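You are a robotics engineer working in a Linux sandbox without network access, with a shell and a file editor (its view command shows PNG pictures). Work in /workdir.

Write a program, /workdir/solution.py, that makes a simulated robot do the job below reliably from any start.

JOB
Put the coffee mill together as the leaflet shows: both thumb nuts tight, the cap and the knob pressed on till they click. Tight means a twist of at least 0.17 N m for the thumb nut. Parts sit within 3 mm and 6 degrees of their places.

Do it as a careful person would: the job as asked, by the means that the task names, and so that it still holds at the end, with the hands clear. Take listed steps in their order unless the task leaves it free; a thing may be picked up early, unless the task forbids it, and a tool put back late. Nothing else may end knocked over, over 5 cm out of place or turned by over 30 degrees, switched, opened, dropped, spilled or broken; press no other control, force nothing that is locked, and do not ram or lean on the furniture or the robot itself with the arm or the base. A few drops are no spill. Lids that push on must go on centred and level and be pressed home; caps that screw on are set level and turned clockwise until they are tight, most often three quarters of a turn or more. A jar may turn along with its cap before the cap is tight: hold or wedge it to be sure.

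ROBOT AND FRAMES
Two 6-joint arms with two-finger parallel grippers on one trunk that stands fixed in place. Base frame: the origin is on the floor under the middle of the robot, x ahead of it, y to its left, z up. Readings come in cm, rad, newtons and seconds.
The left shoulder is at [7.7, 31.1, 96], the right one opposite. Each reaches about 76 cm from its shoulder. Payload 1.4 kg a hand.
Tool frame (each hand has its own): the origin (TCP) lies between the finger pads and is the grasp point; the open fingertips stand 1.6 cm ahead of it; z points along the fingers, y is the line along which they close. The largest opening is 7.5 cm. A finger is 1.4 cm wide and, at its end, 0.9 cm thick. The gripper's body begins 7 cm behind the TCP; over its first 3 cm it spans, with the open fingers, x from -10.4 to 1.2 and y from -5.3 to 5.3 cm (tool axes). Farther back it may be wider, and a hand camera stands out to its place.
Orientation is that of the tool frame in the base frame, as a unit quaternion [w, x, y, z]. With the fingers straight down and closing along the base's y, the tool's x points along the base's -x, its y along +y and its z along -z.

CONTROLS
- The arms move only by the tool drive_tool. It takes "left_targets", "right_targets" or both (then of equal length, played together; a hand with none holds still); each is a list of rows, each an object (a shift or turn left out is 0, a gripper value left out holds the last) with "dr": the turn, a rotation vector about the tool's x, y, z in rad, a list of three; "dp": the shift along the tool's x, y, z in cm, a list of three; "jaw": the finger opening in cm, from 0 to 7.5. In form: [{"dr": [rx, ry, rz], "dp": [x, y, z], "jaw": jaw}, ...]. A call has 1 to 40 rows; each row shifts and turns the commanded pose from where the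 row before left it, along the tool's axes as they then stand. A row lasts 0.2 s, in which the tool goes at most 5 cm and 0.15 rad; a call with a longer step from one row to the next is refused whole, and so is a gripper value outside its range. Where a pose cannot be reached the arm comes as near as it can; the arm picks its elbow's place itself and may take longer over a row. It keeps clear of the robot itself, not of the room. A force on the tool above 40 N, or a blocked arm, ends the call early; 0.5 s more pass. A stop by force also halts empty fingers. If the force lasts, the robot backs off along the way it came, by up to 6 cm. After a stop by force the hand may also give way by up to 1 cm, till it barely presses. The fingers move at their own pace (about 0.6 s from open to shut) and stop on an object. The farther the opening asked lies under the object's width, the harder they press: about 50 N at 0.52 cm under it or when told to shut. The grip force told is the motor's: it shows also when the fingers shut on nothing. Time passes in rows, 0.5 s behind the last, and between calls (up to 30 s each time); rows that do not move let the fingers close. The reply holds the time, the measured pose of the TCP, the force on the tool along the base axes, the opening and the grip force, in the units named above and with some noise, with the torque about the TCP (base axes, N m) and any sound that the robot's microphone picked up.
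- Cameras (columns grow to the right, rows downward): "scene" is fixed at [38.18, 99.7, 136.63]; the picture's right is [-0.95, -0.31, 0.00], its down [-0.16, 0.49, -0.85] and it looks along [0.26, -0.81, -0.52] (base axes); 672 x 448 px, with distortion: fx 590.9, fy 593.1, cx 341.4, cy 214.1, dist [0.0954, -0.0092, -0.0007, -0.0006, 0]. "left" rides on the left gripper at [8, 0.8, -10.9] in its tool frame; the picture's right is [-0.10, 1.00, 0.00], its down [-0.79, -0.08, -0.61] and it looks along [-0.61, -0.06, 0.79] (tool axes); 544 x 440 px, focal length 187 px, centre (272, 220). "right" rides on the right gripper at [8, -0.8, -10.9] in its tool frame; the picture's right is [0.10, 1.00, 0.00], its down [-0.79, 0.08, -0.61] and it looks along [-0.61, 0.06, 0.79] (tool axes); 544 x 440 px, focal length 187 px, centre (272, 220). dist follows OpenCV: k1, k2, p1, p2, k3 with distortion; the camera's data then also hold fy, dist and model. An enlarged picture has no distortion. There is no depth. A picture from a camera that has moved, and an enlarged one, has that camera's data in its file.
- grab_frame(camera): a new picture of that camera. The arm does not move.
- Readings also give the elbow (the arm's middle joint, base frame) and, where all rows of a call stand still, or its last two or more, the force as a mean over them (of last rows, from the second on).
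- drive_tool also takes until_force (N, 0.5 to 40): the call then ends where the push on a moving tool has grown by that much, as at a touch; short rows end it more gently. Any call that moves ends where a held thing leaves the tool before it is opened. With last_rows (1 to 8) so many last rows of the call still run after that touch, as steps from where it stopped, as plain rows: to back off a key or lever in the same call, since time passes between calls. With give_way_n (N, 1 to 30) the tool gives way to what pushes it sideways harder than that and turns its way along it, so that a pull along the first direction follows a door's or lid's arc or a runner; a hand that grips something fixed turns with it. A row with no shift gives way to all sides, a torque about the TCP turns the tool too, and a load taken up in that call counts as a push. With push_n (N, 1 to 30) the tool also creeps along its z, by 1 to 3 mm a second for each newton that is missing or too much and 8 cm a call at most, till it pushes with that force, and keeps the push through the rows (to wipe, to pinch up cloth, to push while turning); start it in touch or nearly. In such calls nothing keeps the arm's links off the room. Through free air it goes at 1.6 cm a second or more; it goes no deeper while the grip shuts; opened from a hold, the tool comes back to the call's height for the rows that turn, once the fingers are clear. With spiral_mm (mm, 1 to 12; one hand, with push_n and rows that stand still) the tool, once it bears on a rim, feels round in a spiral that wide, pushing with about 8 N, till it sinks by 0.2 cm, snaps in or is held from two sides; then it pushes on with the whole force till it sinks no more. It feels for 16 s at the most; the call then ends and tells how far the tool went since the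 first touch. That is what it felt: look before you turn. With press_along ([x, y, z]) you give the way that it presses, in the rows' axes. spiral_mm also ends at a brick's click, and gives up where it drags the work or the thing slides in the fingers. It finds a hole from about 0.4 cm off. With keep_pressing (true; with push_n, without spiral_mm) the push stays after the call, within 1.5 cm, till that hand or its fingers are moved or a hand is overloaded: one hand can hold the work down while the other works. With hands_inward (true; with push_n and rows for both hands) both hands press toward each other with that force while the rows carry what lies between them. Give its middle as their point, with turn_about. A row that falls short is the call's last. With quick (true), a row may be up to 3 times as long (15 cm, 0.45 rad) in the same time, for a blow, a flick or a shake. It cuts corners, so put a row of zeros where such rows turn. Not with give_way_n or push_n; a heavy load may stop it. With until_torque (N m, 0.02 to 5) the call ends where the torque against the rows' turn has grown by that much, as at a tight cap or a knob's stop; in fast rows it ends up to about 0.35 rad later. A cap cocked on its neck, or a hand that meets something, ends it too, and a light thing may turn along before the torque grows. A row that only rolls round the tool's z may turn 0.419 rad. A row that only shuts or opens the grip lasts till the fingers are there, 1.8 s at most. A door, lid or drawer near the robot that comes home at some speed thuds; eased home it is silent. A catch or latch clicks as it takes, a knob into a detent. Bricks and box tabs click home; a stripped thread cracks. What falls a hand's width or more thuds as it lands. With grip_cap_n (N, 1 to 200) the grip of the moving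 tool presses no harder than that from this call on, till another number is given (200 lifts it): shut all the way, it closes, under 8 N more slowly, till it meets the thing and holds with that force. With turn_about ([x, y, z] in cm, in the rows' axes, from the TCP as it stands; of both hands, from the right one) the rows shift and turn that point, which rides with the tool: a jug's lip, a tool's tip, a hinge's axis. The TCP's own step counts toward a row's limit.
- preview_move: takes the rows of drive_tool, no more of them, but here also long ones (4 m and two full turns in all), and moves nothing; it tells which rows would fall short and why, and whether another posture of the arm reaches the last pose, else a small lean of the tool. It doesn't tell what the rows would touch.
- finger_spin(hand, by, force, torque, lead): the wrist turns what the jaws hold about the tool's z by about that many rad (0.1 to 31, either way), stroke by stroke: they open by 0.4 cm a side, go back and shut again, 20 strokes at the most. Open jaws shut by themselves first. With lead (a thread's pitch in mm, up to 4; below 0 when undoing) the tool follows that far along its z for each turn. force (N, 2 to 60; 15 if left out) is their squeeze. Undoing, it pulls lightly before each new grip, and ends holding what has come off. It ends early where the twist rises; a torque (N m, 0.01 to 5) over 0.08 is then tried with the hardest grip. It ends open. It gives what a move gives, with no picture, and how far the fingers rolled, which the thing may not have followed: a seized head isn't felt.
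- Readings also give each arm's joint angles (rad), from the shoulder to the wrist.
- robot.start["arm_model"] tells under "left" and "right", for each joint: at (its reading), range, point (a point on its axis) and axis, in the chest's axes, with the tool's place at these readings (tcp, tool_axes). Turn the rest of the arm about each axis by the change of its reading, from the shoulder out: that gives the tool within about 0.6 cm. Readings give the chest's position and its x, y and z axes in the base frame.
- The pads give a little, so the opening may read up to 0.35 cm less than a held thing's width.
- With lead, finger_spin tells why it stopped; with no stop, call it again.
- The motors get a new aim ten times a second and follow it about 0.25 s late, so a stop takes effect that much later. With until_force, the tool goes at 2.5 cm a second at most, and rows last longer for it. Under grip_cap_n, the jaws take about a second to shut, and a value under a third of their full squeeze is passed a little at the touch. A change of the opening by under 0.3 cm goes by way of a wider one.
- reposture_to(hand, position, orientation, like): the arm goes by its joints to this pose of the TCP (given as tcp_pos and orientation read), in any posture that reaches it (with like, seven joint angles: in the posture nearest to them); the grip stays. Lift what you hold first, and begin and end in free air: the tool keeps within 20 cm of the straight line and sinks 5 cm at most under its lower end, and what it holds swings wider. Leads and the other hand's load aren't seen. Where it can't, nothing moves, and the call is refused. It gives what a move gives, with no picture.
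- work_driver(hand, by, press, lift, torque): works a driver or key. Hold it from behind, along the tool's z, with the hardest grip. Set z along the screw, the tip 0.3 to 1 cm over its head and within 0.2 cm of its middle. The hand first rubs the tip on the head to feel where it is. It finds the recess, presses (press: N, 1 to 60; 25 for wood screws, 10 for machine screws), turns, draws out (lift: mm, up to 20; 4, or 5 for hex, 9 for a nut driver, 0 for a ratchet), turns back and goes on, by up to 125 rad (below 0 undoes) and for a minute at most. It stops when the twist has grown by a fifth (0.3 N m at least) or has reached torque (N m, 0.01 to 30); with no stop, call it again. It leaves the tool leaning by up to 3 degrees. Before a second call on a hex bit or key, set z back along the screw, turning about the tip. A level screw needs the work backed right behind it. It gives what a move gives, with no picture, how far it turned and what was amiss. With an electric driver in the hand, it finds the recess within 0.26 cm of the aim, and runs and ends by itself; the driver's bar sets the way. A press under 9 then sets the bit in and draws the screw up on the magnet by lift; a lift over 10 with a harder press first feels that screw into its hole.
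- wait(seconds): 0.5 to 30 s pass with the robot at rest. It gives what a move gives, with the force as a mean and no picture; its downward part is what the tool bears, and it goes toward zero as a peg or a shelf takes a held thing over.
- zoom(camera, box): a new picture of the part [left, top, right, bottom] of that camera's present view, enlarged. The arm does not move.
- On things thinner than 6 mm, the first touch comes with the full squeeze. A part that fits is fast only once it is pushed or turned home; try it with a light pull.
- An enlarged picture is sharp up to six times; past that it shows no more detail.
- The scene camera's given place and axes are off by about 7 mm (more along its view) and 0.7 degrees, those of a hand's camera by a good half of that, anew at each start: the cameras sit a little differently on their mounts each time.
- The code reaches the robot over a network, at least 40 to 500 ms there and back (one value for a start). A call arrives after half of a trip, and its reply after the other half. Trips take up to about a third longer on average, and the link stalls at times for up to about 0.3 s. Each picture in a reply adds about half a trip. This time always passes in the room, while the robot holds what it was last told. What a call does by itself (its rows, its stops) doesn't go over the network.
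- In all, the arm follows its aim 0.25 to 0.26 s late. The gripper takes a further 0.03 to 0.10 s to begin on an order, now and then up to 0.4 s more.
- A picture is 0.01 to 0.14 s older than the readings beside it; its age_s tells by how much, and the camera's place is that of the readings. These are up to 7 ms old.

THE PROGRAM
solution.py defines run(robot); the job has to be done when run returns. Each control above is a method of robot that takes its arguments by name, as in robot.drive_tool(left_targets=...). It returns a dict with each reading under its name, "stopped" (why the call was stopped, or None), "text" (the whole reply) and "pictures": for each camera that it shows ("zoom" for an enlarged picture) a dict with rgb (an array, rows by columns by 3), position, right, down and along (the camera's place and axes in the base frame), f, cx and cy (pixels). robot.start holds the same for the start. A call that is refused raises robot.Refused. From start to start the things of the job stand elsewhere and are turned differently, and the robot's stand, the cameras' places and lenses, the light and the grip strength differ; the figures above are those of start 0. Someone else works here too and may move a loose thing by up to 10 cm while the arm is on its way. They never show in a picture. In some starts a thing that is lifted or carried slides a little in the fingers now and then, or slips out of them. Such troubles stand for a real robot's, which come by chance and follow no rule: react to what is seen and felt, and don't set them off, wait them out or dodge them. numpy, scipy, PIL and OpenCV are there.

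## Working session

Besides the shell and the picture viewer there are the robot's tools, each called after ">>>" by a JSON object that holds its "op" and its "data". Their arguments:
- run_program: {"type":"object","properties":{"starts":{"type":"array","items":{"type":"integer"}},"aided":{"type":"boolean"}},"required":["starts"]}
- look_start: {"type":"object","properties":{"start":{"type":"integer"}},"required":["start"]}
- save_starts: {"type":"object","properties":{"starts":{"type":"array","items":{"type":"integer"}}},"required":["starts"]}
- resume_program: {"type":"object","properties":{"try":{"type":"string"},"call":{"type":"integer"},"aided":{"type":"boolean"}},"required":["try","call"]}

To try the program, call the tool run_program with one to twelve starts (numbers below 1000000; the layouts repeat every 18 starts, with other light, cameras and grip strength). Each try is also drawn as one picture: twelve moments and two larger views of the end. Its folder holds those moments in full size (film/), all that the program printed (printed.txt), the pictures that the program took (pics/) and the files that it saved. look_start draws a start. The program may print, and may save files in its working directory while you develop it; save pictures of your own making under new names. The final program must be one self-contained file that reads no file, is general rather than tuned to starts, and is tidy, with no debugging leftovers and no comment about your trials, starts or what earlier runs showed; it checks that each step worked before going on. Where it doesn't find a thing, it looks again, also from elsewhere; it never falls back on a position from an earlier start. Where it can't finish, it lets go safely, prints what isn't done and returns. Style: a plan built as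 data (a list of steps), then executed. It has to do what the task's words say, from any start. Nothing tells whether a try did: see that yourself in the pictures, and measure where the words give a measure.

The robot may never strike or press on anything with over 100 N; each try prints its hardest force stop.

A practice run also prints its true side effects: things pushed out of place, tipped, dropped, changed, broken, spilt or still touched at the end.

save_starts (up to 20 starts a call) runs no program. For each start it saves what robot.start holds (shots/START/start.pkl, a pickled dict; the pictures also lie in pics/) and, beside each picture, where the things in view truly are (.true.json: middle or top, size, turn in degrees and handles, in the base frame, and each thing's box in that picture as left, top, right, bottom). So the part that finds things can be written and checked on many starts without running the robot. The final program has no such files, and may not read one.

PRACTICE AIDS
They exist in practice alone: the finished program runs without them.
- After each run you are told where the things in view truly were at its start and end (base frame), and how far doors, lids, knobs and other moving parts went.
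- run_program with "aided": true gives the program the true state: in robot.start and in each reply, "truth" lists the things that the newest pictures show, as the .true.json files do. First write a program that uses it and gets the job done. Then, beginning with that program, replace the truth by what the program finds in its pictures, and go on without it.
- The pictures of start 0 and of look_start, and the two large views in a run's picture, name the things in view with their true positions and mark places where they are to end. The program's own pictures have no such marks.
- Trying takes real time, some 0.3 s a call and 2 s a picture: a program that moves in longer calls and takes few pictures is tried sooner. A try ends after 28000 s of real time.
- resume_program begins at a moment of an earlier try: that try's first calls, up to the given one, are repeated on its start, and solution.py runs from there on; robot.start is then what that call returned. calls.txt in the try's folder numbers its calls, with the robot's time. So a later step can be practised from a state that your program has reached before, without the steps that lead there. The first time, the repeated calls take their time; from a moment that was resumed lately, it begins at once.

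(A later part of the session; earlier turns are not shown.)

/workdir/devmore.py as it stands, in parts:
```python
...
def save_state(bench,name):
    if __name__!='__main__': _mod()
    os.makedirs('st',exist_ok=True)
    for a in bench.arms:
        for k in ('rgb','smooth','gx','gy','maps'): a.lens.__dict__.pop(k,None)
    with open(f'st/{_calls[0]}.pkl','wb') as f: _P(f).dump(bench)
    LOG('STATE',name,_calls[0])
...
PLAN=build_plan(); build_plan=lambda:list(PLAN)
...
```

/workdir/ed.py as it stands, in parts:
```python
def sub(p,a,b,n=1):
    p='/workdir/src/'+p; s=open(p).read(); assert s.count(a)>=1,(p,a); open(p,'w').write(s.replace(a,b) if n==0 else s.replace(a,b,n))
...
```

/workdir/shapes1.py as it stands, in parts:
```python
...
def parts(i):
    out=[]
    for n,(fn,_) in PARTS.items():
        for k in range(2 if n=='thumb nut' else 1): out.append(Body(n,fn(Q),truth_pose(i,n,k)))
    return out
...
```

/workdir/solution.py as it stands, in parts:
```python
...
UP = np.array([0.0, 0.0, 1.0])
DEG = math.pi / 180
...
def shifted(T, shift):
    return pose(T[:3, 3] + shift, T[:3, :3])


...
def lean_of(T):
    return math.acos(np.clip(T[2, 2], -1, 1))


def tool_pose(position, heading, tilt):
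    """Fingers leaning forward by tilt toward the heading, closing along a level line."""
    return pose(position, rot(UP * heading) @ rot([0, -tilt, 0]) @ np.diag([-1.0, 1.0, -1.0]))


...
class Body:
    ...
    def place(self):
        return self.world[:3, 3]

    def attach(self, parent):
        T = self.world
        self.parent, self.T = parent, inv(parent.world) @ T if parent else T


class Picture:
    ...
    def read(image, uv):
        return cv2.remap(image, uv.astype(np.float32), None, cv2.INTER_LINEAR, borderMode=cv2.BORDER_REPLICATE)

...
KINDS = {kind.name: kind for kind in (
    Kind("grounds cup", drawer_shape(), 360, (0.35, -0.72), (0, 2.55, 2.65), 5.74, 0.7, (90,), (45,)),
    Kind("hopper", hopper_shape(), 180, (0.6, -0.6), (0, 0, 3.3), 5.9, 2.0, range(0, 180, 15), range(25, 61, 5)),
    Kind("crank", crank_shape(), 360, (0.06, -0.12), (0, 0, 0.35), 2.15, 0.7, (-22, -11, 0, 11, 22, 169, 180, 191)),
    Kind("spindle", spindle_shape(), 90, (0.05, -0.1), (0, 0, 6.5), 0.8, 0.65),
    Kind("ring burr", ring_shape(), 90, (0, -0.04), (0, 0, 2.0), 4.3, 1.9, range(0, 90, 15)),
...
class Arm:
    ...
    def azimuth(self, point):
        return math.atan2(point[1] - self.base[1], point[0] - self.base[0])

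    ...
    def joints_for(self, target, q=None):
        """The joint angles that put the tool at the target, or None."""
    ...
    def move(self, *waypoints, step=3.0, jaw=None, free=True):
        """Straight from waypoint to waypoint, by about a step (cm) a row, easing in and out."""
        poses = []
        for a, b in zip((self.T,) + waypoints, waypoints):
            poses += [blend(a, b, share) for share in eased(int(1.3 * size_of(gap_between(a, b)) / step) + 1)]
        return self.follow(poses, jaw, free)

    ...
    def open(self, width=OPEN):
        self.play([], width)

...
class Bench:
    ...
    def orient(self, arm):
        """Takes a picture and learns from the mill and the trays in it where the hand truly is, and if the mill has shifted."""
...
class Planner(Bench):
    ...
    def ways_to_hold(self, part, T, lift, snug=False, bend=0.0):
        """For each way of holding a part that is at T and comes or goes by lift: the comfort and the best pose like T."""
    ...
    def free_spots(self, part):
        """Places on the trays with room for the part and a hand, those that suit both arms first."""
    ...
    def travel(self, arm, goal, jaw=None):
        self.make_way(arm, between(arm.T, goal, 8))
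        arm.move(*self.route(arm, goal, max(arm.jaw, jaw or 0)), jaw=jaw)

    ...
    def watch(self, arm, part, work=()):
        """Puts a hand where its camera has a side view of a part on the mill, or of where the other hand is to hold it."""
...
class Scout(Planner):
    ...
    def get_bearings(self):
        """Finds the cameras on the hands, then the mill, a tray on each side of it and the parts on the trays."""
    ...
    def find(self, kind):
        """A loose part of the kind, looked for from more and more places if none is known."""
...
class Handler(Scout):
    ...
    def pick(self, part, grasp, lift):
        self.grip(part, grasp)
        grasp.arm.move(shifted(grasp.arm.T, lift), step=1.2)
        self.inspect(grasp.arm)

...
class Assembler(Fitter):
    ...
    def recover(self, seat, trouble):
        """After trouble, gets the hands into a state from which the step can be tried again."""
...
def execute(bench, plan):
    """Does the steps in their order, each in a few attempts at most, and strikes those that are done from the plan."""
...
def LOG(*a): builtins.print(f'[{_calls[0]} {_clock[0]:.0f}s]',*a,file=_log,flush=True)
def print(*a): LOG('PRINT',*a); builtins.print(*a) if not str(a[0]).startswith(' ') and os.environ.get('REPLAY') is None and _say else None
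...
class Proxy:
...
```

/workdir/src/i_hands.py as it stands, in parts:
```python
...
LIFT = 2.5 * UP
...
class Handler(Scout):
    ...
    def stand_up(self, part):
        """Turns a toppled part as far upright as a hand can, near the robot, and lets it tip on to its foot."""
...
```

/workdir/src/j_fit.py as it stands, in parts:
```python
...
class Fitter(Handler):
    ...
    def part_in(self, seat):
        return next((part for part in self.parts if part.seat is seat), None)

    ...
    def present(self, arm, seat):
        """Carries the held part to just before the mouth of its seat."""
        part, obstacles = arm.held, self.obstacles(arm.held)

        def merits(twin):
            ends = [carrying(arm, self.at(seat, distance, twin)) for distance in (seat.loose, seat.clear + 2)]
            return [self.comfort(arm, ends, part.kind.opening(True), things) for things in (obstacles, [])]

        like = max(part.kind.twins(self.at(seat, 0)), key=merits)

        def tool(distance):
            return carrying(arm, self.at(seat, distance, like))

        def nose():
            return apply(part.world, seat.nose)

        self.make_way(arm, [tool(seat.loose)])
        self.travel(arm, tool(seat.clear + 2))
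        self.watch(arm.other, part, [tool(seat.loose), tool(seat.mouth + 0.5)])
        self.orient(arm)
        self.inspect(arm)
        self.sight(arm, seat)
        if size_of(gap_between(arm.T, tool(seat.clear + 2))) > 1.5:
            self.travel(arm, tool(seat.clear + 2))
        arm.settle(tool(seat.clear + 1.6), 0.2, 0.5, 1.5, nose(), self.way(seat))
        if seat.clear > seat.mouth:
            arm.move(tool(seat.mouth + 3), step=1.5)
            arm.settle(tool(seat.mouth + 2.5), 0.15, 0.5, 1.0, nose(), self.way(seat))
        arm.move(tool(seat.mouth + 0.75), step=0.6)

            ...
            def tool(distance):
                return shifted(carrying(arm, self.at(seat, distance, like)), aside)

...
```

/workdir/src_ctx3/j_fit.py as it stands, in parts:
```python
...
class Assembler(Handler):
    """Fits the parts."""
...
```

```bash
cd /workdir && cat build.py devhook.py devmore.py ld.py; ls exp; cat dry.py
```

```text
import glob,sys
src=''.join(open(f).read() for f in sorted(glob.glob('/workdir/src/*.py')))
if len(sys.argv)>1:
    src+='\n\nDEV_ARGS=%r\n'%(sys.argv[2:],)+open('/workdir/devhook.py').read()
open('/workdir/solution.py','w').write(src)
# ======== dev hooks
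import pickle, time, sys, os, traceback, builtins
np.set_printoptions(precision=2,suppress=True,linewidth=200)
_log=open('log.txt','w'); _calls=[0]; _clock=[0.]
def LOG(*a): builtins.print(f'[{_calls[0]} {_clock[0]:.0f}s]',*a,file=_log,flush=True)
def print(*a): LOG('PRINT',*a); builtins.print(*a) if not str(a[0]).startswith(' ') and os.environ.get('REPLAY') is None and _say else None
_say=True
class Proxy:
    def __init__(s,robot):
        s._r=robot; s.start=robot.start; s.Refused=robot.Refused; s._f=open('replies.pkl','wb') if 'keep' in DEV_ARGS and not isinstance(robot,Replay) else None
        s._keep('start',{},robot.start)
    def _keep(s,name,kw,r):
        if not s._f: return
        r=dict(r); r['pictures']={k:{**v,'rgb':cv2.imencode('.png',v['rgb'],[cv2.IMWRITE_PNG_COMPRESSION,1])[1]} for k,v in r.get('pictures',{}).items()}
        pickle.dump((name,kw,r),s._f); s._f.flush()
    def __getattr__(s,name):
        def call(**kw):
            try: r=getattr(s._r,name)(**kw)
            except s.Refused as e: LOG('   TEXT refused',name,e); raise
            _calls[0]+=1; _clock[0]=r.get('clock',_clock[0]); s._keep(name,kw,r)
            extra=[l for l in r.get('text','').split('\n') if not l.startswith(('left_','right_','clock','chest','left joints','right joints')) and l.strip()]
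            if name in('drive_tool','reposture_to') and (extra or r.get('stopped')): LOG('   TEXT',extra,r.get('stopped'))
            return r
        return call
class Replay:
    class Refused(Exception): pass
        s.f=open(path,'rb'); s.start=s.next()[2]
    def next(s):
        name,kw,r=pickle.load(s.f)
        for v in r['pictures'].values(): v['rgb']=cv2.imdecode(v['rgb'],1)
        return name,kw,r
    def __getattr__(s,name):
        def call(**kw):
            n,_,r=s.next()
            if n!=name: raise SystemExit(f'replay diverged at {_calls[0]}: wanted {name}, had {n}')
            return r
        return call
def overlay(outlines,name,flip=True):
    pics=[]
    for o in outlines:
        if o.picture not in pics: pics.append(o.picture)
    ims=[]
    for p in pics:
        im=(255*np.clip(p.rgb[:,:,::-1]/max(60,np.quantile(p.rgb[::4,::4],.995)),0,1)**.65).astype(np.uint8).copy()
        for o in outlines:
            if o.picture is p:
                t=o.misfit(Fit.noise(o)+.3)[1]
                for (u,v),tt in zip(o.project()[1],t): cv2.circle(im,(int(u*16),int(v*16)),13,(0,255,0) if tt>.5 else (255,0,255),-1,cv2.LINE_AA,4)
        ims.append(im[::-1,::-1])
    if ims:
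        os.makedirs('ov',exist_ok=True); cv2.imwrite(f'ov/{_calls[0]:04d}_{name.replace(" ","_")}.jpg',np.hstack(ims),[cv2.IMWRITE_JPEG_QUALITY,88])
_last={}
_fit_init=Fit.__init__
def _fi(s,*a,**k): _fit_init(s,*a,**k); _last['fit']=s
Fit.__init__=_fi
def hook(cls,name,after):
    if not hasattr(cls,name): return
    f=getattr(cls,name)
    def g(s,*a,**k):
        t=time.process_time(); r=f(s,*a,**k); _last['cpu']=time.process_time()-t; after(s,r,*a,**k); return r
    setattr(cls,name,g)
_learn=Arm.learn
def _l(s,fit):
    before=s.prior()[0]; seen=s.T; _learn(s,fit); g=gap_between(before,seen)
    LOG('  learn',s.side,'surprise',g[:3],g[3:]/DEG,'rest',norm(gap_between(seen,s.T)[:3]).__round__(3),{b.name:round(fit.match(b),2) for b in fit.support})
    overlay(fit.outlines,'learn_'+s.side) if 'ovl' in DEV_ARGS else None
Arm.learn=_l
hook(Arm,'play',lambda s,r,aims,*a,**k:LOG('   play',s.side,len(aims),'at',s.T[:3,3],'lag',s.lag/DEG,'sag',s.sag/DEG,'F',s.force,'jaw',s.jaw))
_settle=Arm.settle
def _s(s,target,side,ahead,turn,point,*a,**k):
    ride=apply(inv(s.T),point); n=_calls[0]; r=_settle(s,target,side,ahead,turn,point,*a,**k)
    LOG('  settle %.1f'%r,_calls[0]-n,gap_between(s.T,target,apply(s.T,ride))*[1,1,1,57.3,57.3,57.3]); return r
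Arm.settle=_s
hook(Bench,'place_camera',lambda s,r,arm:LOG('camera',arm.side,arm.camera.T[:3,3],round(_last['fit'].match(arm.fingers),2)))
hook(Bench,'find_part',lambda s,r,arm,kind,*a,**k:LOG('find',kind.name,None if r is None else r.place,'cpu %.1f'%_last['cpu']))
def _ex(s,r,arm,part,*a,**k):
    f=_last['fit']; 
    if not f.outlines: return
    p=f.outlines[-1].picture; pts=apply(part.world,part.kind.skin); pts=pts[~part.shape.hides(apply(inv(part.world),p.camera.place),part.kind.skin)]
    LOG('  examine',part.name,round(r,2),part.place,round(yaw_of(part.world)/DEG,1),'hue',np.median(hues(p.read(p.smooth,p.project(pts)[None])[0]),axis=0)); overlay(f.outlines,'examine_'+part.name)
hook(Bench,'examine',_ex)
exec(open('/workdir/devmore.py').read())
_run=run
def run(robot):
    t=time.process_time()
    try: _run(Proxy(robot))
    except Exception: LOG(traceback.format_exc()); builtins.print(traceback.format_exc()[-130:])
    LOG('cpu',time.process_time()-t)
if __name__=='__main__' and os.environ.get('REPLAY'): run(Replay(os.environ['REPLAY']))
import types,io
def G(g): return np.r_[g[:3],g[3:]/DEG]
def _mod():
    m=types.ModuleType(__name__); m.__dict__.update(globals()); sys.modules[__name__]=m
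_named={**{'k'+k:v for k,v in KINDS.items()},**{'s'+k:v.shape for k,v in KINDS.items()},**{k:v for k,v in globals().items() if isinstance(v,Shape)}}
class _P(pickle.Pickler):
    def persistent_id(s,o):
        if isinstance(o,Proxy): return 'robot'
        if isinstance(o,(Shape,Kind,Seat)): return next((k for k,v in _named.items() if v is o),None)
def save_state(bench,name):
    if __name__!='__main__': _mod()
    os.makedirs('st',exist_ok=True)
    for a in bench.arms:
        for k in ('rgb','smooth','gx','gy','maps'): a.lens.__dict__.pop(k,None)
    with open(f'st/{_calls[0]}.pkl','wb') as f: _P(f).dump(bench)
    LOG('STATE',name,_calls[0])
def load_state(path,robot=None):
    class U(pickle.Unpickler):
        def persistent_load(s,k): return robot if k=='robot' else _named[k]
        def find_class(s,m,n): return globals()[n] if n in globals() and m in('<run_path>','__main__','solution') else super().find_class(m,n)
    b=U(open(path,'rb')).load()
    return b
def before(cls,name,f0):
    if not hasattr(cls,name): return
    f=getattr(cls,name)
    def g(s,*a,**k): f0(s,*a,**k); return f(s,*a,**k)
    setattr(cls,name,g)
_best=best_of
def best_of(*a,**k):
    r=_best(*a,**k); _last['fit']=r[1] or _last.get('fit'); return r
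Part.clicked=False; Part.seen_from=np.array([20,0,100.]); Arm.run=math.inf
def _sw(s,r,end,*a,**k): LOG('  swing %.0f'%(end/DEG),'twist %.2f'%s.arm.twist(s.nut.place),'jaw',s.arm.jaw,'off',rot(-UP*end)@gap_between(s.tool(end),s.arm.T,s.nut.place+UP)[:3])
hook(NutTurner,'swing',_sw)
hook(NutTurner,'__init__',lambda s,r,*a:LOG('stroke',s.arm.side,s.high/DEG,s.low/DEG))
hook(NutTurner,'gauge',lambda s,r:LOG('gauge',round(s.left,3),round(_last['fit'].match(s.nut),2)))
hook(NutTurner,'pull_tight',lambda s,r:LOG('  firm',r,np.array(s.twists)))
hook(Fitter,'on_course',lambda s,r,arm,seat:LOG('  course',r,G(gap_between(s.at(seat,seat.loose,arm.held.world),arm.held.world))))
hook(Fitter,'find_crank',lambda s,r,*a:LOG('  crank',round(_last['fit'].match(s.mounted('crank')),2),round(wrap(yaw_of(s.mounted('crank').world)-yaw_of(s.mill.T))/DEG,1),'cpu %.1f'%_last['cpu']))
_rs=Arm.resync
def _r(s):
    n=_calls[0]; q=s.q; need=s.run>90; _rs(s)
    if need: LOG('   resync',s.side,'REFUSED' if s.run else 'moved',(s.q-q)/DEG)
Arm.resync=_r
hook(Bench,'orient',lambda s,r,arm:LOG('  orient cpu %.1f'%_last['cpu'],'mill',s.mill.place,round(yaw_of(s.mill.T)/DEG,1)) if _last['cpu']>3 else None)
PLAN=build_plan(); build_plan=lambda:list(PLAN)
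_named.update({'seat%d'%k:st[1] for k,st in enumerate(PLAN)})
def _pre(action):
    def f(s,seat):
        if sys._getframe(2).f_code.co_name not in ('execute','experiment'): return
        s.dev_step=[k for k,st in enumerate(PLAN) if st[0]==action and st[1] is seat][0]; save_state(s,seat.part); LOG('=== STEP',action,seat.part)
    return f
if 'quick' in DEV_ARGS:
    def _t(s,seat): s.part_in(seat).attach(s.mill)
    Assembler.tighten=_t
if 'soft' in DEV_ARGS:
    _tight=Assembler.tighten
    def _t(s,seat):
        try: _tight(s,seat)
        except Exception as e:
            LOG(traceback.format_exc()); print('soft: tighten failed: '+str(e)[:80]); s.recover(seat,e)
    Assembler.tighten=_t
for _a in {a for a,_ in PLAN}: before(Assembler,_a,_pre(_a))
before(Handler,'grip',lambda s,part,g:LOG('pick',part.name,g.arm.side,'score %.2f'%g.score,'tilt %.0f'%(180-lean_of(g.hold)/DEG),'heads',np.array([heading_of(g.source@g.hold),heading_of(g.goal@g.hold)])/DEG))
hook(Planner,'route',lambda s,r,arm,*a:LOG(' route',arm.side,[T[:3,3].round().tolist() for T in r],'cpu %.1f'%_last['cpu']))
def inhand(arm):
    p=arm.held; T=inv(pose(arm.T[:3,3],heading_of(arm.T)))@p.world; c=apply(inv(pose(arm.T[:3,3],heading_of(arm.T))),apply(arm.T,FINGER_CORNER))
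    return np.r_[apply(T,p.kind.grip)-c,T[:2,2]/DEG,yaw_of(T)/DEG]
def _ins(s,r,arm,*a,**k): LOG('  inspect',r,'inhand',inhand(arm)); overlay(_last['fit'].outlines,'inspect')
hook(Handler,'inspect',_ins)
def inmill(s,T): T=inv(s.mill.T)@T; return np.r_[T[:3,3],T[:2,2]/DEG,yaw_of(T)/DEG]
def _si(s,r,arm,step,*a,**k):
    f=_last['fit']; LOG('  sight',{b.name:[round(float(t.mean()),2) for t in v] for b,v in f.support.items()},'inhand',inhand(arm),'part',inmill(s,arm.held.world),'guide',inmill(s,s.guide(step).world)); overlay(f.outlines,'sight')
hook(Assembler,'sight',_si)
_feed=Fitter.feed
def _fd(arm,*a):
    r=_feed(arm,*a); LOG('  feed %.2f'%r,arm.force); return r
Fitter.feed=staticmethod(_fd)
def _ch(s,r,arm,part,*a,**k): LOG('CHECK',part.name,r,round(s.distance(part,a[0]),2),round(_last['fit'].match(part),2),inmill(s,part.world)); overlay(_last['fit'].outlines,'check')
hook(Assembler,'locate',_ch)
_state=[a for a in DEV_ARGS if a.endswith('.pkl')]
if _state:
    def run(robot):
        bench=load_state(_state[0],robot); _calls[0]=int(os.path.basename(_state[0])[:-4])
        execute(bench,PLAN[bench.dev_step:])
_exp=[a for a in DEV_ARGS if a.endswith('.py')]
if _exp:
    exec(open(_exp[0]).read())
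if _exp and _state:
    def run(robot):
        bench=load_state(_state[0],robot); _calls[0]=int(os.path.basename(_state[0])[:-4])
        experiment(bench,robot)
# exec(open('/workdir/ld.py').read()); b=load('027_start78',856)
import glob,sys,os
os.makedirs('/tmp/w',exist_ok=True); os.chdir('/tmp/w')
_src=''.join(open(f).read() for f in sorted(glob.glob('/workdir/src/*.py')))+'\nDEV_ARGS=[]\n'+open('/workdir/devhook.py').read()
exec(compile(_src,'solution_src','exec'))
def load(run,n): return load_state(f'/workdir/runs/{run}/st/{n}.pkl')
def locals_of():
    tb=sys.exc_info()[2]
    while tb.tb_next: tb=tb.tb_next
    return tb.tb_frame.f_locals
339.pkl
fat.py
nut1.py
nut2.py
nut3.py
rays.py
sw1.py
# dry run of the whole plan with a perfect robot: tests planning only.  python dry.py LAYOUT [seed for moved parts]
exec(open('/workdir/ideal.py').read())
def LOG(*a): pass
def G(g): return g
stats={'rows':0,'rests':0,'blind':0,'mingap':99}
def follow(s,poses,jaw=None,free=True,push=(0,0,0),**o):
    for T in poses:
        q=s.joints_for(T,s.q)
        if q is None: raise Trouble(f'the {s.side} arm does not reach that far')
        s.q=s.aim=q; stats['rows']+=1
    stats['mingap']=min(stats['mingap'],s.gap_to_other(s.q))
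    s.tool.T=s.calibration.predict(s.q)[0]
    if jaw is not None: setjaw(s,jaw or 2.2)
    if s.held and s.held.seat: s.held.clicked=True
    return {'text':'click'}
def setjaw(s,j): s.jaw=j; s.fingers.shape=hand_shape(j)
Arm.follow=follow; Arm.relax=lambda s:None; Arm.open=lambda s,w=OPEN:setjaw(s,w)
Arm.settle=lambda s,T,*a,**k:0*bool(follow(s,[T])); Arm.resync=lambda s:None; Fitter.on_course=lambda *a:True
Arm.dip=lambda s,T,*a,**k:follow(s,[T])
Arm.picture=lambda *a,**k:None; Arm.learn=lambda *a:None; Arm.twist=lambda *a:.3
class Fit:
    def __init__(s,*a,**k): pass
_g=Handler.grip
def grip(s,part,g):
    Arm.shut=lambda a,f:(setjaw(a,part.kind.width),part.kind.width)[1]
    notes.append(f'{part.name[-6:]}:{g.arm.side[0]}{180-lean_of(g.hold)/DEG:.0f}({g.score:.1f})'); _g(s,part,g)
Handler.grip=grip
Scout.look_over=lambda *a:None; Fitter.find_crank=lambda *a:None; Bench.orient=lambda *a:None; Bench.examine=lambda *a:1; Handler.inspect=lambda *a:1; Fitter.sight=lambda *a:None
NutTurner.gauge=lambda s:setattr(s.nut,'T',s.bench.at(s.seat,0))
_ni=NutTurner.__init__
def ni(s,*a): _ni(s,*a); notes.append('[%s%.0f]'%(s.arm.side[0],(s.high-s.low)/DEG))
NutTurner.__init__=ni
def locate(s,arm,part,seat,far):
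    if s.action!='fit': part.T=s.at(seat,0)
    return True
Fitter.locate=locate
def feed(arm,home,*a): follow(arm,[home]); return 0
Fitter.feed=staticmethod(feed)
_w=Planner.watch
def watch(s,arm,*work):
    _w(s,arm,*work); d=norm((arm.camera.place-s.mill.place)[:2])
    if arm.T[2,3]>99.9 and arm.T[0,3]<31: notes.append('BLIND')
    elif d>36: notes.append('w%.0f'%d)
Planner.watch=watch
i=int(sys.argv[1]); b=ideal(i); notes=[]; t=time.process_time()
for arm in b.arms: follow(arm,[tool_pose((40,arm.base[1],100),0,.5)])
rng=np.random.default_rng(int(os.environ['MOVE'])) if 'MOVE' in os.environ else None
first,last=map(int,os.environ.get('STEPS','0,99').split(','))
assemble(b,first)
def displace(name):
    p=next(p for p in b.parts if p.name==name and not p.seat)
    for _ in range(200):
        a=rng.uniform(0,6.28); T=pose(b.on_floor(p.place+rng.uniform(3,10)*np.array([np.cos(a),np.sin(a),0]))[0],yaw_of(p.T)+rng.normal(0,.1))
        if b.room(p.kind.skin,[shifted(T,.1*UP)],b.obstacles(p))[:-1].min()>0.05 and b.room(p.kind.skin,[T],[o for o in b.solids if o is not p])[:-1].min()>1: p.T=T; return
try:
    for b.action,seat in PLAN[first:last]:
        if rng and b.action in('fit','press_on') and seat.part!='spindle' and rng.random()<.5: displace(seat.part); notes.append('*')
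        getattr(b,b.action)(seat)
    b.stand_down(); res='ok'
except Trouble as e:
    res=f'FAIL {b.action} {seat.part}: {e}'; tb=sys.exc_info()[2]; names=[]
    while tb.tb_next: tb=tb.tb_next; names.append(tb.tb_frame.f_code.co_name)
    L=tb.tb_frame.f_locals
    if 'nodes' in L:
        a=L['arm']; print(names,'nodes',[T[:3,3].round().tolist() for T in L['nodes']],'reached',L['reached'],'ends',[round(r,2) for _,r in L['ends']],'apart',L['apart'],'other',a.other.T[:3,3],'gap',a.gap_to_other(a.joints_for(L['goal'])),heading_of(a.T)/DEG,heading_of(L['goal'])/DEG)
        for T in (a.T,L['goal']): print({o.name:round(r,2) for o,r in zip(L['obstacles']+[Body('table')],b.room(L['points'],[T],L['obstacles'])[:,0]) if r<3})
print(i,res,'rows',stats['rows'],'gap %.1f'%stats['mingap'],'cpu %.0f'%(time.process_time()-t),' '.join(notes))
```

```bash
cd /workdir && export OMP_NUM_THREADS=1 && sed -i 's/^Part.clicked=False;/Part.toppled=False; Part.clicked=False;/' devmore.py && cat ideal.py && (timeout 500 python dry.py 0 & timeout 500 python dry.py 6; wait)
```

```text
# offline bench built from the truth of a layout (no robot)
import glob,pickle,sys,types,time,os
_src=''.join(open(f).read() for f in sorted(glob.glob('/workdir/src/*.py')))
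exec(compile(_src,'solution_src','exec'))
np.set_printoptions(precision=2,suppress=True,linewidth=200)
TRUTH=pickle.load(open('/workdir/truth0.pkl','rb'))
START=pickle.load(open('/workdir/shots/0/start.pkl','rb'))
NAMES={'mill spindle':'spindle','bean hopper':'hopper','mill crank':'crank'}
def ideal(i):
    b=Assembler(types.SimpleNamespace(start=START))
    for t in TRUTH[i]:
        n=NAMES.get(t['name'],t['name'])
        if 'yaw' not in t: continue
        T=pose((*t['centre'][:2],t['foot_top_z'][0]),t['yaw']*DEG)
        if n=='coffee mill': b.mill=Body('mill',MILL,T)
        elif 'tray' in n: b.trays.append(Body('tray',TRAY,T))
        elif n in KINDS:
            k=KINDS[n]; b.add(Part(k,T@pose(-k.shape.middle*[1,1,0])))
    if len(b.trays)<2:
        cap=next(p for p in b.parts if p.name=='spindle cap'); T=cap.T@pose((-0.5,0,-0.5)); b.trays.append(Body('tray',TRAY,T))
    b.trays.sort(key=lambda t:-t.place[1])
    return b
PLAN=build_plan()
def assemble(b,upto):
    for action,seat in PLAN[:upto]:
        p=b.part_in(seat) or next(p for p in b.parts if p.name==seat.part and not p.seat)
        p.T=b.at(seat,seat.loose if action=='fit' else 0); p.seat=seat
6 ok rows 1088 gap 10.0 cpu 75 ds cup:l45(2.2) pindle:l35(2.7) e burr:l40(2.6) g burr:l40(1.5) spring:l35(1.4) hopper:r50(1.9) mb nut:l50(1.0) [l40] mb nut:l50(1.0) w47 [r84]  cover:r45(2.1) g ring:r45(-0.2) crank:r45(0.5) le cap:r45(1.0) k knob:r35(2.7)
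0 ok rows 1267 gap 9.9 cpu 80 ds cup:l45(2.1) pindle:l40(2.6) e burr:l40(2.6) g burr:l40(1.5) spring:l25(1.5) hopper:r55(2.2) mb nut:l45(1.5) [l78] mb nut:l50(0.1) w47 [r78]  cover:l40(2.2) g ring:r50(-0.3) crank:l35(1.1) le cap:r50(0.8) k knob:r40(2.6)
```

```bash
cd /workdir && cat ed.py st.py lg.sh; ls runs/027_start86 runs/027_start86/st; grep -h -B6 -A3 "slipped out" runs/027_start*/log.txt | cut -c1-220 | grep -v "learn" | head -90
```

```text
def sub(p,a,b,n=1):
    p='/workdir/src/'+p; s=open(p).read(); assert s.count(a)>=1,(p,a); open(p,'w').write(s.replace(a,b) if n==0 else s.replace(a,b,n))
def cut(p,a,b,new):
    p='/workdir/src/'+p; s=open(p).read(); i=s.index(a); j=s.index(b,i) if b else len(s); open(p,'w').write(s[:i]+new+s[j:])
# per run: attempts (feed results) per step, troubles.  python st.py 022
import glob,re,sys
for d in sorted(glob.glob('/workdir/runs/%s_start*'%sys.argv[1]),key=lambda d:int(d.split('start')[1])):
    out=[]
    for l in open(d+'/log.txt'):
        if '=== STEP' in l: w=l.split(); out.append('| '+w[4][0]+':'+w[-1][:5]+'@'+w[0][1:])
        elif ' feed ' in l: out.append('%.1f'%float(l.split(' feed ')[1].split()[0]))
        elif 'CHECK' in l: m=re.search(r'(True|False) (\S+) (\S+)',l); out.append('c%s/%s'%(m[2],m[3][1:]) if m[1]=='True' else 'UNSEEN')
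        elif 'PRINT' in l: out.append('!!'+l.split(': ')[-1].strip()[:28])
        elif 'settle False 8' in l: out.append('s8')
    print(d.split('start')[1],' '.join(out))
#!/bin/bash
# lg.sh run from to
awk -v a=$2 -v b=$3 '{n=substr($1,2)+0; if($1~/^\[/) c=n; if(c>=a&&c<=b) print}' /workdir/runs/$1/log.txt | grep -v -E "${4:-zzzz}" | sed -E 's/ +/ /g; s/\[ /[/g; s/ \]/]/g' | cut -c1-${W:-210}
runs/027_start86:
calls.txt
film
film.png
log.txt
ov
pics
printed.txt
solution.py
st

runs/027_start86/st:
139.pkl
197.pkl
243.pkl
292.pkl
334.pkl
353.pkl
38.pkl
397.pkl
409.pkl
415.pkl
432.pkl
445.pkl
459.pkl
610.pkl
653.pkl
692.pkl
736.pkl
777.pkl
818.pkl
82.pkl
98.pkl
[199 319s]   settle 0.3 1 [-0.01  0.03  0.03  0.09 -0.46  0.18]
[200 320s]    play left 0 at [41.04 31.81 77.9 ] lag [ 0.3   0.35 -0.11  0.09  0.19  0.26] sag [-0.01 -0.05 -0.16  0.18 -0.04 -0.01] F [-1.2 -0.6  1.1] jaw 4.12
[201 322s]    play left 3 at [41.47 32.01 80.34] lag [-0.09 -0.27 -0.36  1.11  0.25  0.2 ] sag [-0.01 -0.05 -0.16  0.18 -0.04 -0.01] F [ 0.1 -0.2 -0.7] jaw 3.32
[202 322s]   inspect 0.2607063328192045 inhand [  0.14  -0.09  -0.95   0.56   0.5  -74.3 ]
[202 322s]  route left [[45.0, 16.0, 104.0], [51.0, 14.0, 100.0]] cpu 1.2
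[203 326s]    TEXT ['stopped in row 1 (left hand): the held thing left the tool; the commanded pose is now the measured one'] stopped in row 1 (left hand): the held thing left the tool; the commanded pose is now the meas
[203 326s] PRINT fit ring burr: the part slipped out of the left hand
[204 327s]    play left 1 at [41.86 32.05 80.67] lag [-0.  0. -0. -0. -0. -0.] sag [ 0.   -0.02 -0.15  0.21 -0.04 -0.01] F [0.  0.2 0.4] jaw 0.01
[205 328s]    play left 1 at [41.87 32.06 80.68] lag [ 0.01  0.01 -0.   -0.   -0.    0.  ] sag [ 0.   -0.02 -0.15  0.21 -0.04 -0.01] F [-0.1 -0.7  0.5] jaw 5.51
[206 329s]    play left 3 at [40.85 32.22 81.76] lag [-0.25 -0.74  0.64  0.4  -0.24 -0.37] sag [ 0.   -0.02 -0.15  0.21 -0.04 -0.01] F [ 0.1 -0.4 -0.2] jaw 5.51
--
[231 394s]   settle 0.7 2 [ 0.1   0.    0.09  0.13 -0.67 -0.2 ]
[232 397s]    play left 0 at [51.68 40.19 76.73] lag [ 0.07  0.5  -0.04 -0.35 -0.21  0.09] sag [ 0.02  0.02 -0.16  0.16 -0.01  0.01] F [-0.8 -0.2 -0.1] jaw 1.58
[233 398s]    play left 3 at [51.75 40.22 78.67] lag [ 0.09 -1.24  0.49 -0.51 -0.1   0.1 ] sag [ 0.02  0.02 -0.16  0.16 -0.01  0.01] F [-0.1 -0.7 -1.1] jaw 1.58
[234 398s]   inspect 0.6941585457179456 inhand [ 0.24  0.01 -0.01  1.55 -0.63  0.45]
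[234 398s]  route left [[52.0, 10.0, 102.0], [52.0, 10.0, 98.0]] cpu 1.0
[235 404s]    TEXT ['stopped in row 13 (left hand): the held thing left the tool; the commanded pose is now the measured one'] stopped in row 13 (left hand): the held thing left the tool; the commanded pose is now the me
[235 404s] PRINT fit coil spring: the part slipped out of the left hand
[236 405s]    play left 1 at [52.09 19.04 95.06] lag [ 0.29  0.04 -0.02 -0.04 -0.04  0.01] sag [ 0.02 -0.   -0.14  0.13 -0.01  0.01] F [ 0.7 -0.3  0.2] jaw 0.01
[237 407s]    play left 1 at [52.21 19.62 95.05] lag [ 0.35  0.    0.04 -0.09 -0.03  0.12] sag [ 0.02 -0.   -0.14  0.13 -0.01  0.01] F [ 1.4 -0.5  0.4] jaw 2.81
[238 408s]    play left 3 at [51.33 20.15 96.43] lag [ 0.15 -0.32 -0.95  0.42 -0.11  0.05] sag [ 0.02 -0.   -0.14  0.13 -0.01  0.01] F [ 0.  -0.1 -0.5] jaw 2.81
--
[294 492s]   settle 0.6 0 [-0.09 -0.03 -0.08 -0.12  0.18 -0.15]
[295 494s]    play right 0 at [ 60.19 -12.9   79.49] lag [-0.15  0.66 -0.08 -0.44 -0.2   0.22] sag [ 0.   -0.02 -0.03  0.04  0.03  0.02] F [ 0.  -0.3  0.6] jaw 5.85
[296 495s]    play right 3 at [ 60.57 -12.68  82.22] lag [-0.17 -0.3  -0.26  1.07 -0.15  0.08] sag [ 0.   -0.02 -0.03  0.04  0.03  0.02] F [ 1.   0.1 -0.1] jaw 5.91
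[297 495s]   inspect 0.29888112630361086 inhand [  -0.01    0.01   -0.79   18.75   -3.65 -105.39]
[297 495s]  route left [[44.0, 13.0, 93.0], [30.0, 42.0, 100.0]] cpu 0.8
[298 499s]    TEXT ['stopped in row 1 (right hand): the held thing left the tool; the commanded pose is now the measured one'] stopped in row 1 (right hand): the held thing left the tool; the commanded pose is now the me
[298 499s] PRINT fit hopper: the part slipped out of the left hand
[299 500s]    play right 1 at [ 60.81 -12.37  82.61] lag [-0.21 -0.04 -0.18 -0.11 -0.01  0.  ] sag [ 0.    0.01 -0.01  0.07  0.03  0.02] F [ 0.6 -0.1  0.9] jaw 0.0
[300 501s]    play right 1 at [ 60.76 -12.33  82.47] lag [ 0.15 -0.2  -0.21 -0.14 -0.01  0.  ] sag [ 0.    0.01 -0.01  0.07  0.03  0.02] F [-1.1  0.2 -0.2] jaw 7.14
[301 502s]    play right 3 at [ 59.22 -12.9   82.2 ] lag [-0.19 -1.75  0.2  -0.67 -0.04 -0.03] sag [ 0.    0.01 -0.01  0.07  0.03  0.02] F [ 2.7  0.4 -1. ] jaw 7.14
--
[221 365s]   settle 0.2 0 [-0.02  0.03 -0.01 -0.14  0.06  0.12]
[222 367s]    play left 0 at [44.27 28.72 77.87] lag [-0.11  0.35 -0.55 -0.09 -0.25  0.15] sag [ 0.01  0.01 -0.11  0.01 -0.01 -0.03] F [-1.4  0.8  0.6] jaw 4.24
[223 368s]    play left 3 at [44.54 28.67 79.81] lag [-0.05 -1.21 -0.13  0.86 -0.04  0.13] sag [ 0.01  0.01 -0.11  0.01 -0.01 -0.03] F [-1.3 -0.4 -2.5] jaw 4.24
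[224 368s]   inspect 0.786364243177577 inhand [ 0.02 -0.   -0.04  0.11  0.22  0.26]
[224 368s]  route left [[52.0, 8.0, 103.0], [55.0, 6.0, 99.0]] cpu 1.3
[225 375s]    TEXT ['stopped in row 9 (left hand): the held thing left the tool; the commanded pose is now the measured one'] stopped in row 9 (left hand): the held thing left the tool; the commanded pose is now the meas
[225 375s] PRINT fit ring burr: the part slipped out of the left hand
[226 376s]    play left 1 at [48.88 18.55 92.09] lag [ 0.08  0.   -0.39  0.12  0.01 -0.  ] sag [ 0.01 -0.02 -0.09  0.03 -0.01 -0.03] F [0.  0.1 0.4] jaw 0.0
[227 377s]    play left 1 at [48.87 18.57 92.07] lag [ 0.07  0.02 -0.52  0.24  0.   -0.06] sag [ 0.01 -0.02 -0.09  0.03 -0.01 -0.03] F [ 0.2 -0.3  0.4] jaw 5.46
[228 378s]    play left 3 at [47.44 18.97 92.53] lag [ 0.13 -0.72 -0.37  1.23  0.06  0.05] sag [ 0.01 -0.02 -0.09  0.03 -0.01 -0.03] F [ 2.1 -0.8 -0.2] jaw 5.46
--
[344 601s]    play left 3 at [63.84 43.1  78.1 ] lag [-0.12 -1.3   0.05  0.24 -0.28 -0.17] sag [-0.   -0.04 -0.13  0.02  0.06  0.01] F [ 0.   1.4 -0.5] jaw 2.14
[345 601s]   inspect 0.80481352245044 inhand [ 0.43  0.02  0.24  0.14 -0.55  0.25]
[345 601s]  route right [[30.0, -42.0, 100.0]] cpu 1.1
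[346 611s]    play right 23 at [ 29.97 -41.83  99.74] lag [-0.44  0.84 -1.33  0.82 -0.3  -0.38] sag [ 0.01 -0.04 -0.07  0.05 -0.   -0.04] F [-0.4  0.6 -0.8] jaw 7.49
[346 611s]  route left [[49.0, 22.0, 96.0], [53.0, 16.0, 89.0]] cpu 1.3
[347 615s]    TEXT ['stopped in row 10 (left hand): the held thing left the tool; the commanded pose is now the measured one'] stopped in row 10 (left hand): the held thing left the tool; the commanded pose is now the me
[347 615s] PRINT fit thumb nut: the part slipped out of the left hand
[348 616s]    play left 1 at [56.87 33.04 87.33] lag [ 0.01 -0.3  -0.    0.01 -0.01  0.  ] sag [-0.   -0.07 -0.1  -0.    0.06  0.01] F [-2.1  0.5 -0.1] jaw 0.03
[349 617s]    play left 1 at [56.9  33.07 87.37] lag [ 0.05 -0.32  0.09 -0.01  0.02 -0.01] sag [-0.   -0.07 -0.1  -0.    0.06  0.01] F [-0.7 -0.4  0.2] jaw 3.51
[350 618s]    play left 3 at [55.96 33.58 87.8 ] lag [-0.17 -1.67  0.77  0.91 -0.71 -0.62] sag [-0.   -0.07 -0.1  -0.    0.06  0.01] F [ 1.1 -0.5 -0.4] jaw 3.51
--
[616 1020s]  route left [[49.0, 32.0, 83.0], [35.0, -10.0, 83.0], [40.0, -16.0, 79.0]] cpu 5.2
[617 1033s]    play left 31 at [ 39.48 -15.81  79.42] lag [-0.15  1.38 -1.22  1.04 -0.34 -0.4 ] sag [-0.03 -0.02 -0.13  0.01 -0.02  0.02] F [-2.3  3.1 -0.4] jaw 1.57
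[619 1033s]   inspect 0.14045072586009424 inhand [ 0.07 -0.05 -0.66  0.28 -0.1   0.17]
[620 1035s]    TEXT ['stopped (left hand): the held thing left the tool; the commanded pose is now the measured one'] stopped (left hand): the held thing left the tool; the commanded pose is now the measured one
[620 1035s]    resync left moved [ 0.03  0.5  -0.82  0.62 -0.18  0.  ]
[621 1036s] PRINT fit thumb nut: the part slipped out of the left hand
[622 1037s]    play left 1 at [ 39.4  -15.88  77.89] lag [-0.04  0.04  0.08 -0.17  0.09  0.01] sag [-0.03  0.01 -0.16  0.04 -0.02  0.02] F [ 0.1 -0.5  0.9] jaw 0.0
[623 1038s]    play left 1 at [ 39.36 -15.88  77.91] lag [-0.05  0.02  0.21 -0.38  0.09  0.  ] sag [-0.03  0.01 -0.16  0.04 -0.02  0.02] F [-0.6  2.1 -0.3] jaw 3.5
[624 1040s]    play left 3 at [ 38.76 -15.01  78.55] lag [ 0.19 -1.45  0.56 -0.51  0.15  0.52] sag [-0.03  0.01 -0.16  0.04 -0.02  0.02] F [-0.2  0.6 -0.8] jaw 3.5
```

```bash
cd /workdir && python - <<'E'
exec(open('ed.py').read())
sub('j_fit.py',"""        self.watch(arm.other, part, [tool(seat.loose), tool(seat.mouth + 0.5)])
        self.orient(arm)
""","""        self.watch(arm.other, part, [tool(seat.loose), tool(seat.mouth + 0.5)])
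        with contextlib.suppress(Trouble):
            self.orient(arm)
""")
E
cat > exp/top1.py <<'E'
def run(robot):
    robot=Proxy(robot); bench=Assembler(robot); bench.get_bearings()
    import os
    n=int(re.findall(r'\d+',os.getcwd())[-1]) if 0 else int(abs(robot.start['left_tcp_pos'][2]*100+robot.start['right_tcp_pos'][2]*100))
    names=['thumb nut','spindle cap','crank knob','coil spring','cone burr','ring burr','spindle']
    rng=np.random.default_rng(n); chosen=list(rng.permutation(names[:6])[:2])+(['spindle'] if rng.random()<.5 else [])
    print('chosen '+str(chosen))
    for name in chosen:
        kind=KINDS[name]
        try:
            part=bench.find(kind); ways=bench.ways_to_hold(part,part.T,LIFT)
            g=max(ways.values(),key=lambda g:g.score+3*(math.pi-lean_of(g.hold))); bench.pick(part,g); arm=g.arm
            spots=bench.free_spots(part,[arm]); spot=spots[min(len(spots)-1,int(rng.integers(2,8)))]
            for tilt in (-10,0,10):
                T=tool_pose(spot+(9+4*(name=='spindle'))*UP,arm.azimuth(spot)+rng.uniform(-.5,.5),tilt*DEG)
                if arm.joints_for(T) is not None: break
            bench.travel(arm,T); LOG('DROP',name,spot,lean_of(part.world)/DEG)
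            arm.held=None; part.attach(None); bench.parts.remove(part); arm.open(); arm.move(shifted(arm.T,5*UP))
            if name=='thumb nut':
                spare=[p for p in bench.parts if p.kind is kind]
                for p in spare: p.seat=PLAN[7][1]
            if name=='spindle':
                save_state(bench,name); execute(bench,[PLAN[2]]); print('spindle '+str(bench.part_in(PLAN[2][1]) is not None)); continue
            for k in range(5):
                part=bench.find(kind); print(f'{name} found {part.place.round(1)} lean {lean_of(part.T)/DEG:.0f}')
                if not part.toppled: break
                save_state(bench,name)
                try: bench.stand_up(part)
                except Trouble as e: print(str(e)); bench.recover(PLAN[7][1],e)
        except Exception as e:
            LOG(traceback.format_exc()); print(f'{name}: {e!r}'[:150])
            with contextlib.suppress(Exception): bench.recover(PLAN[7][1],e)
E
python build.py dev /workdir/exp/top1.py && python -c "
import ast;ast.parse(open('/workdir/solution.py').read())"
```

```text
(no output)
```

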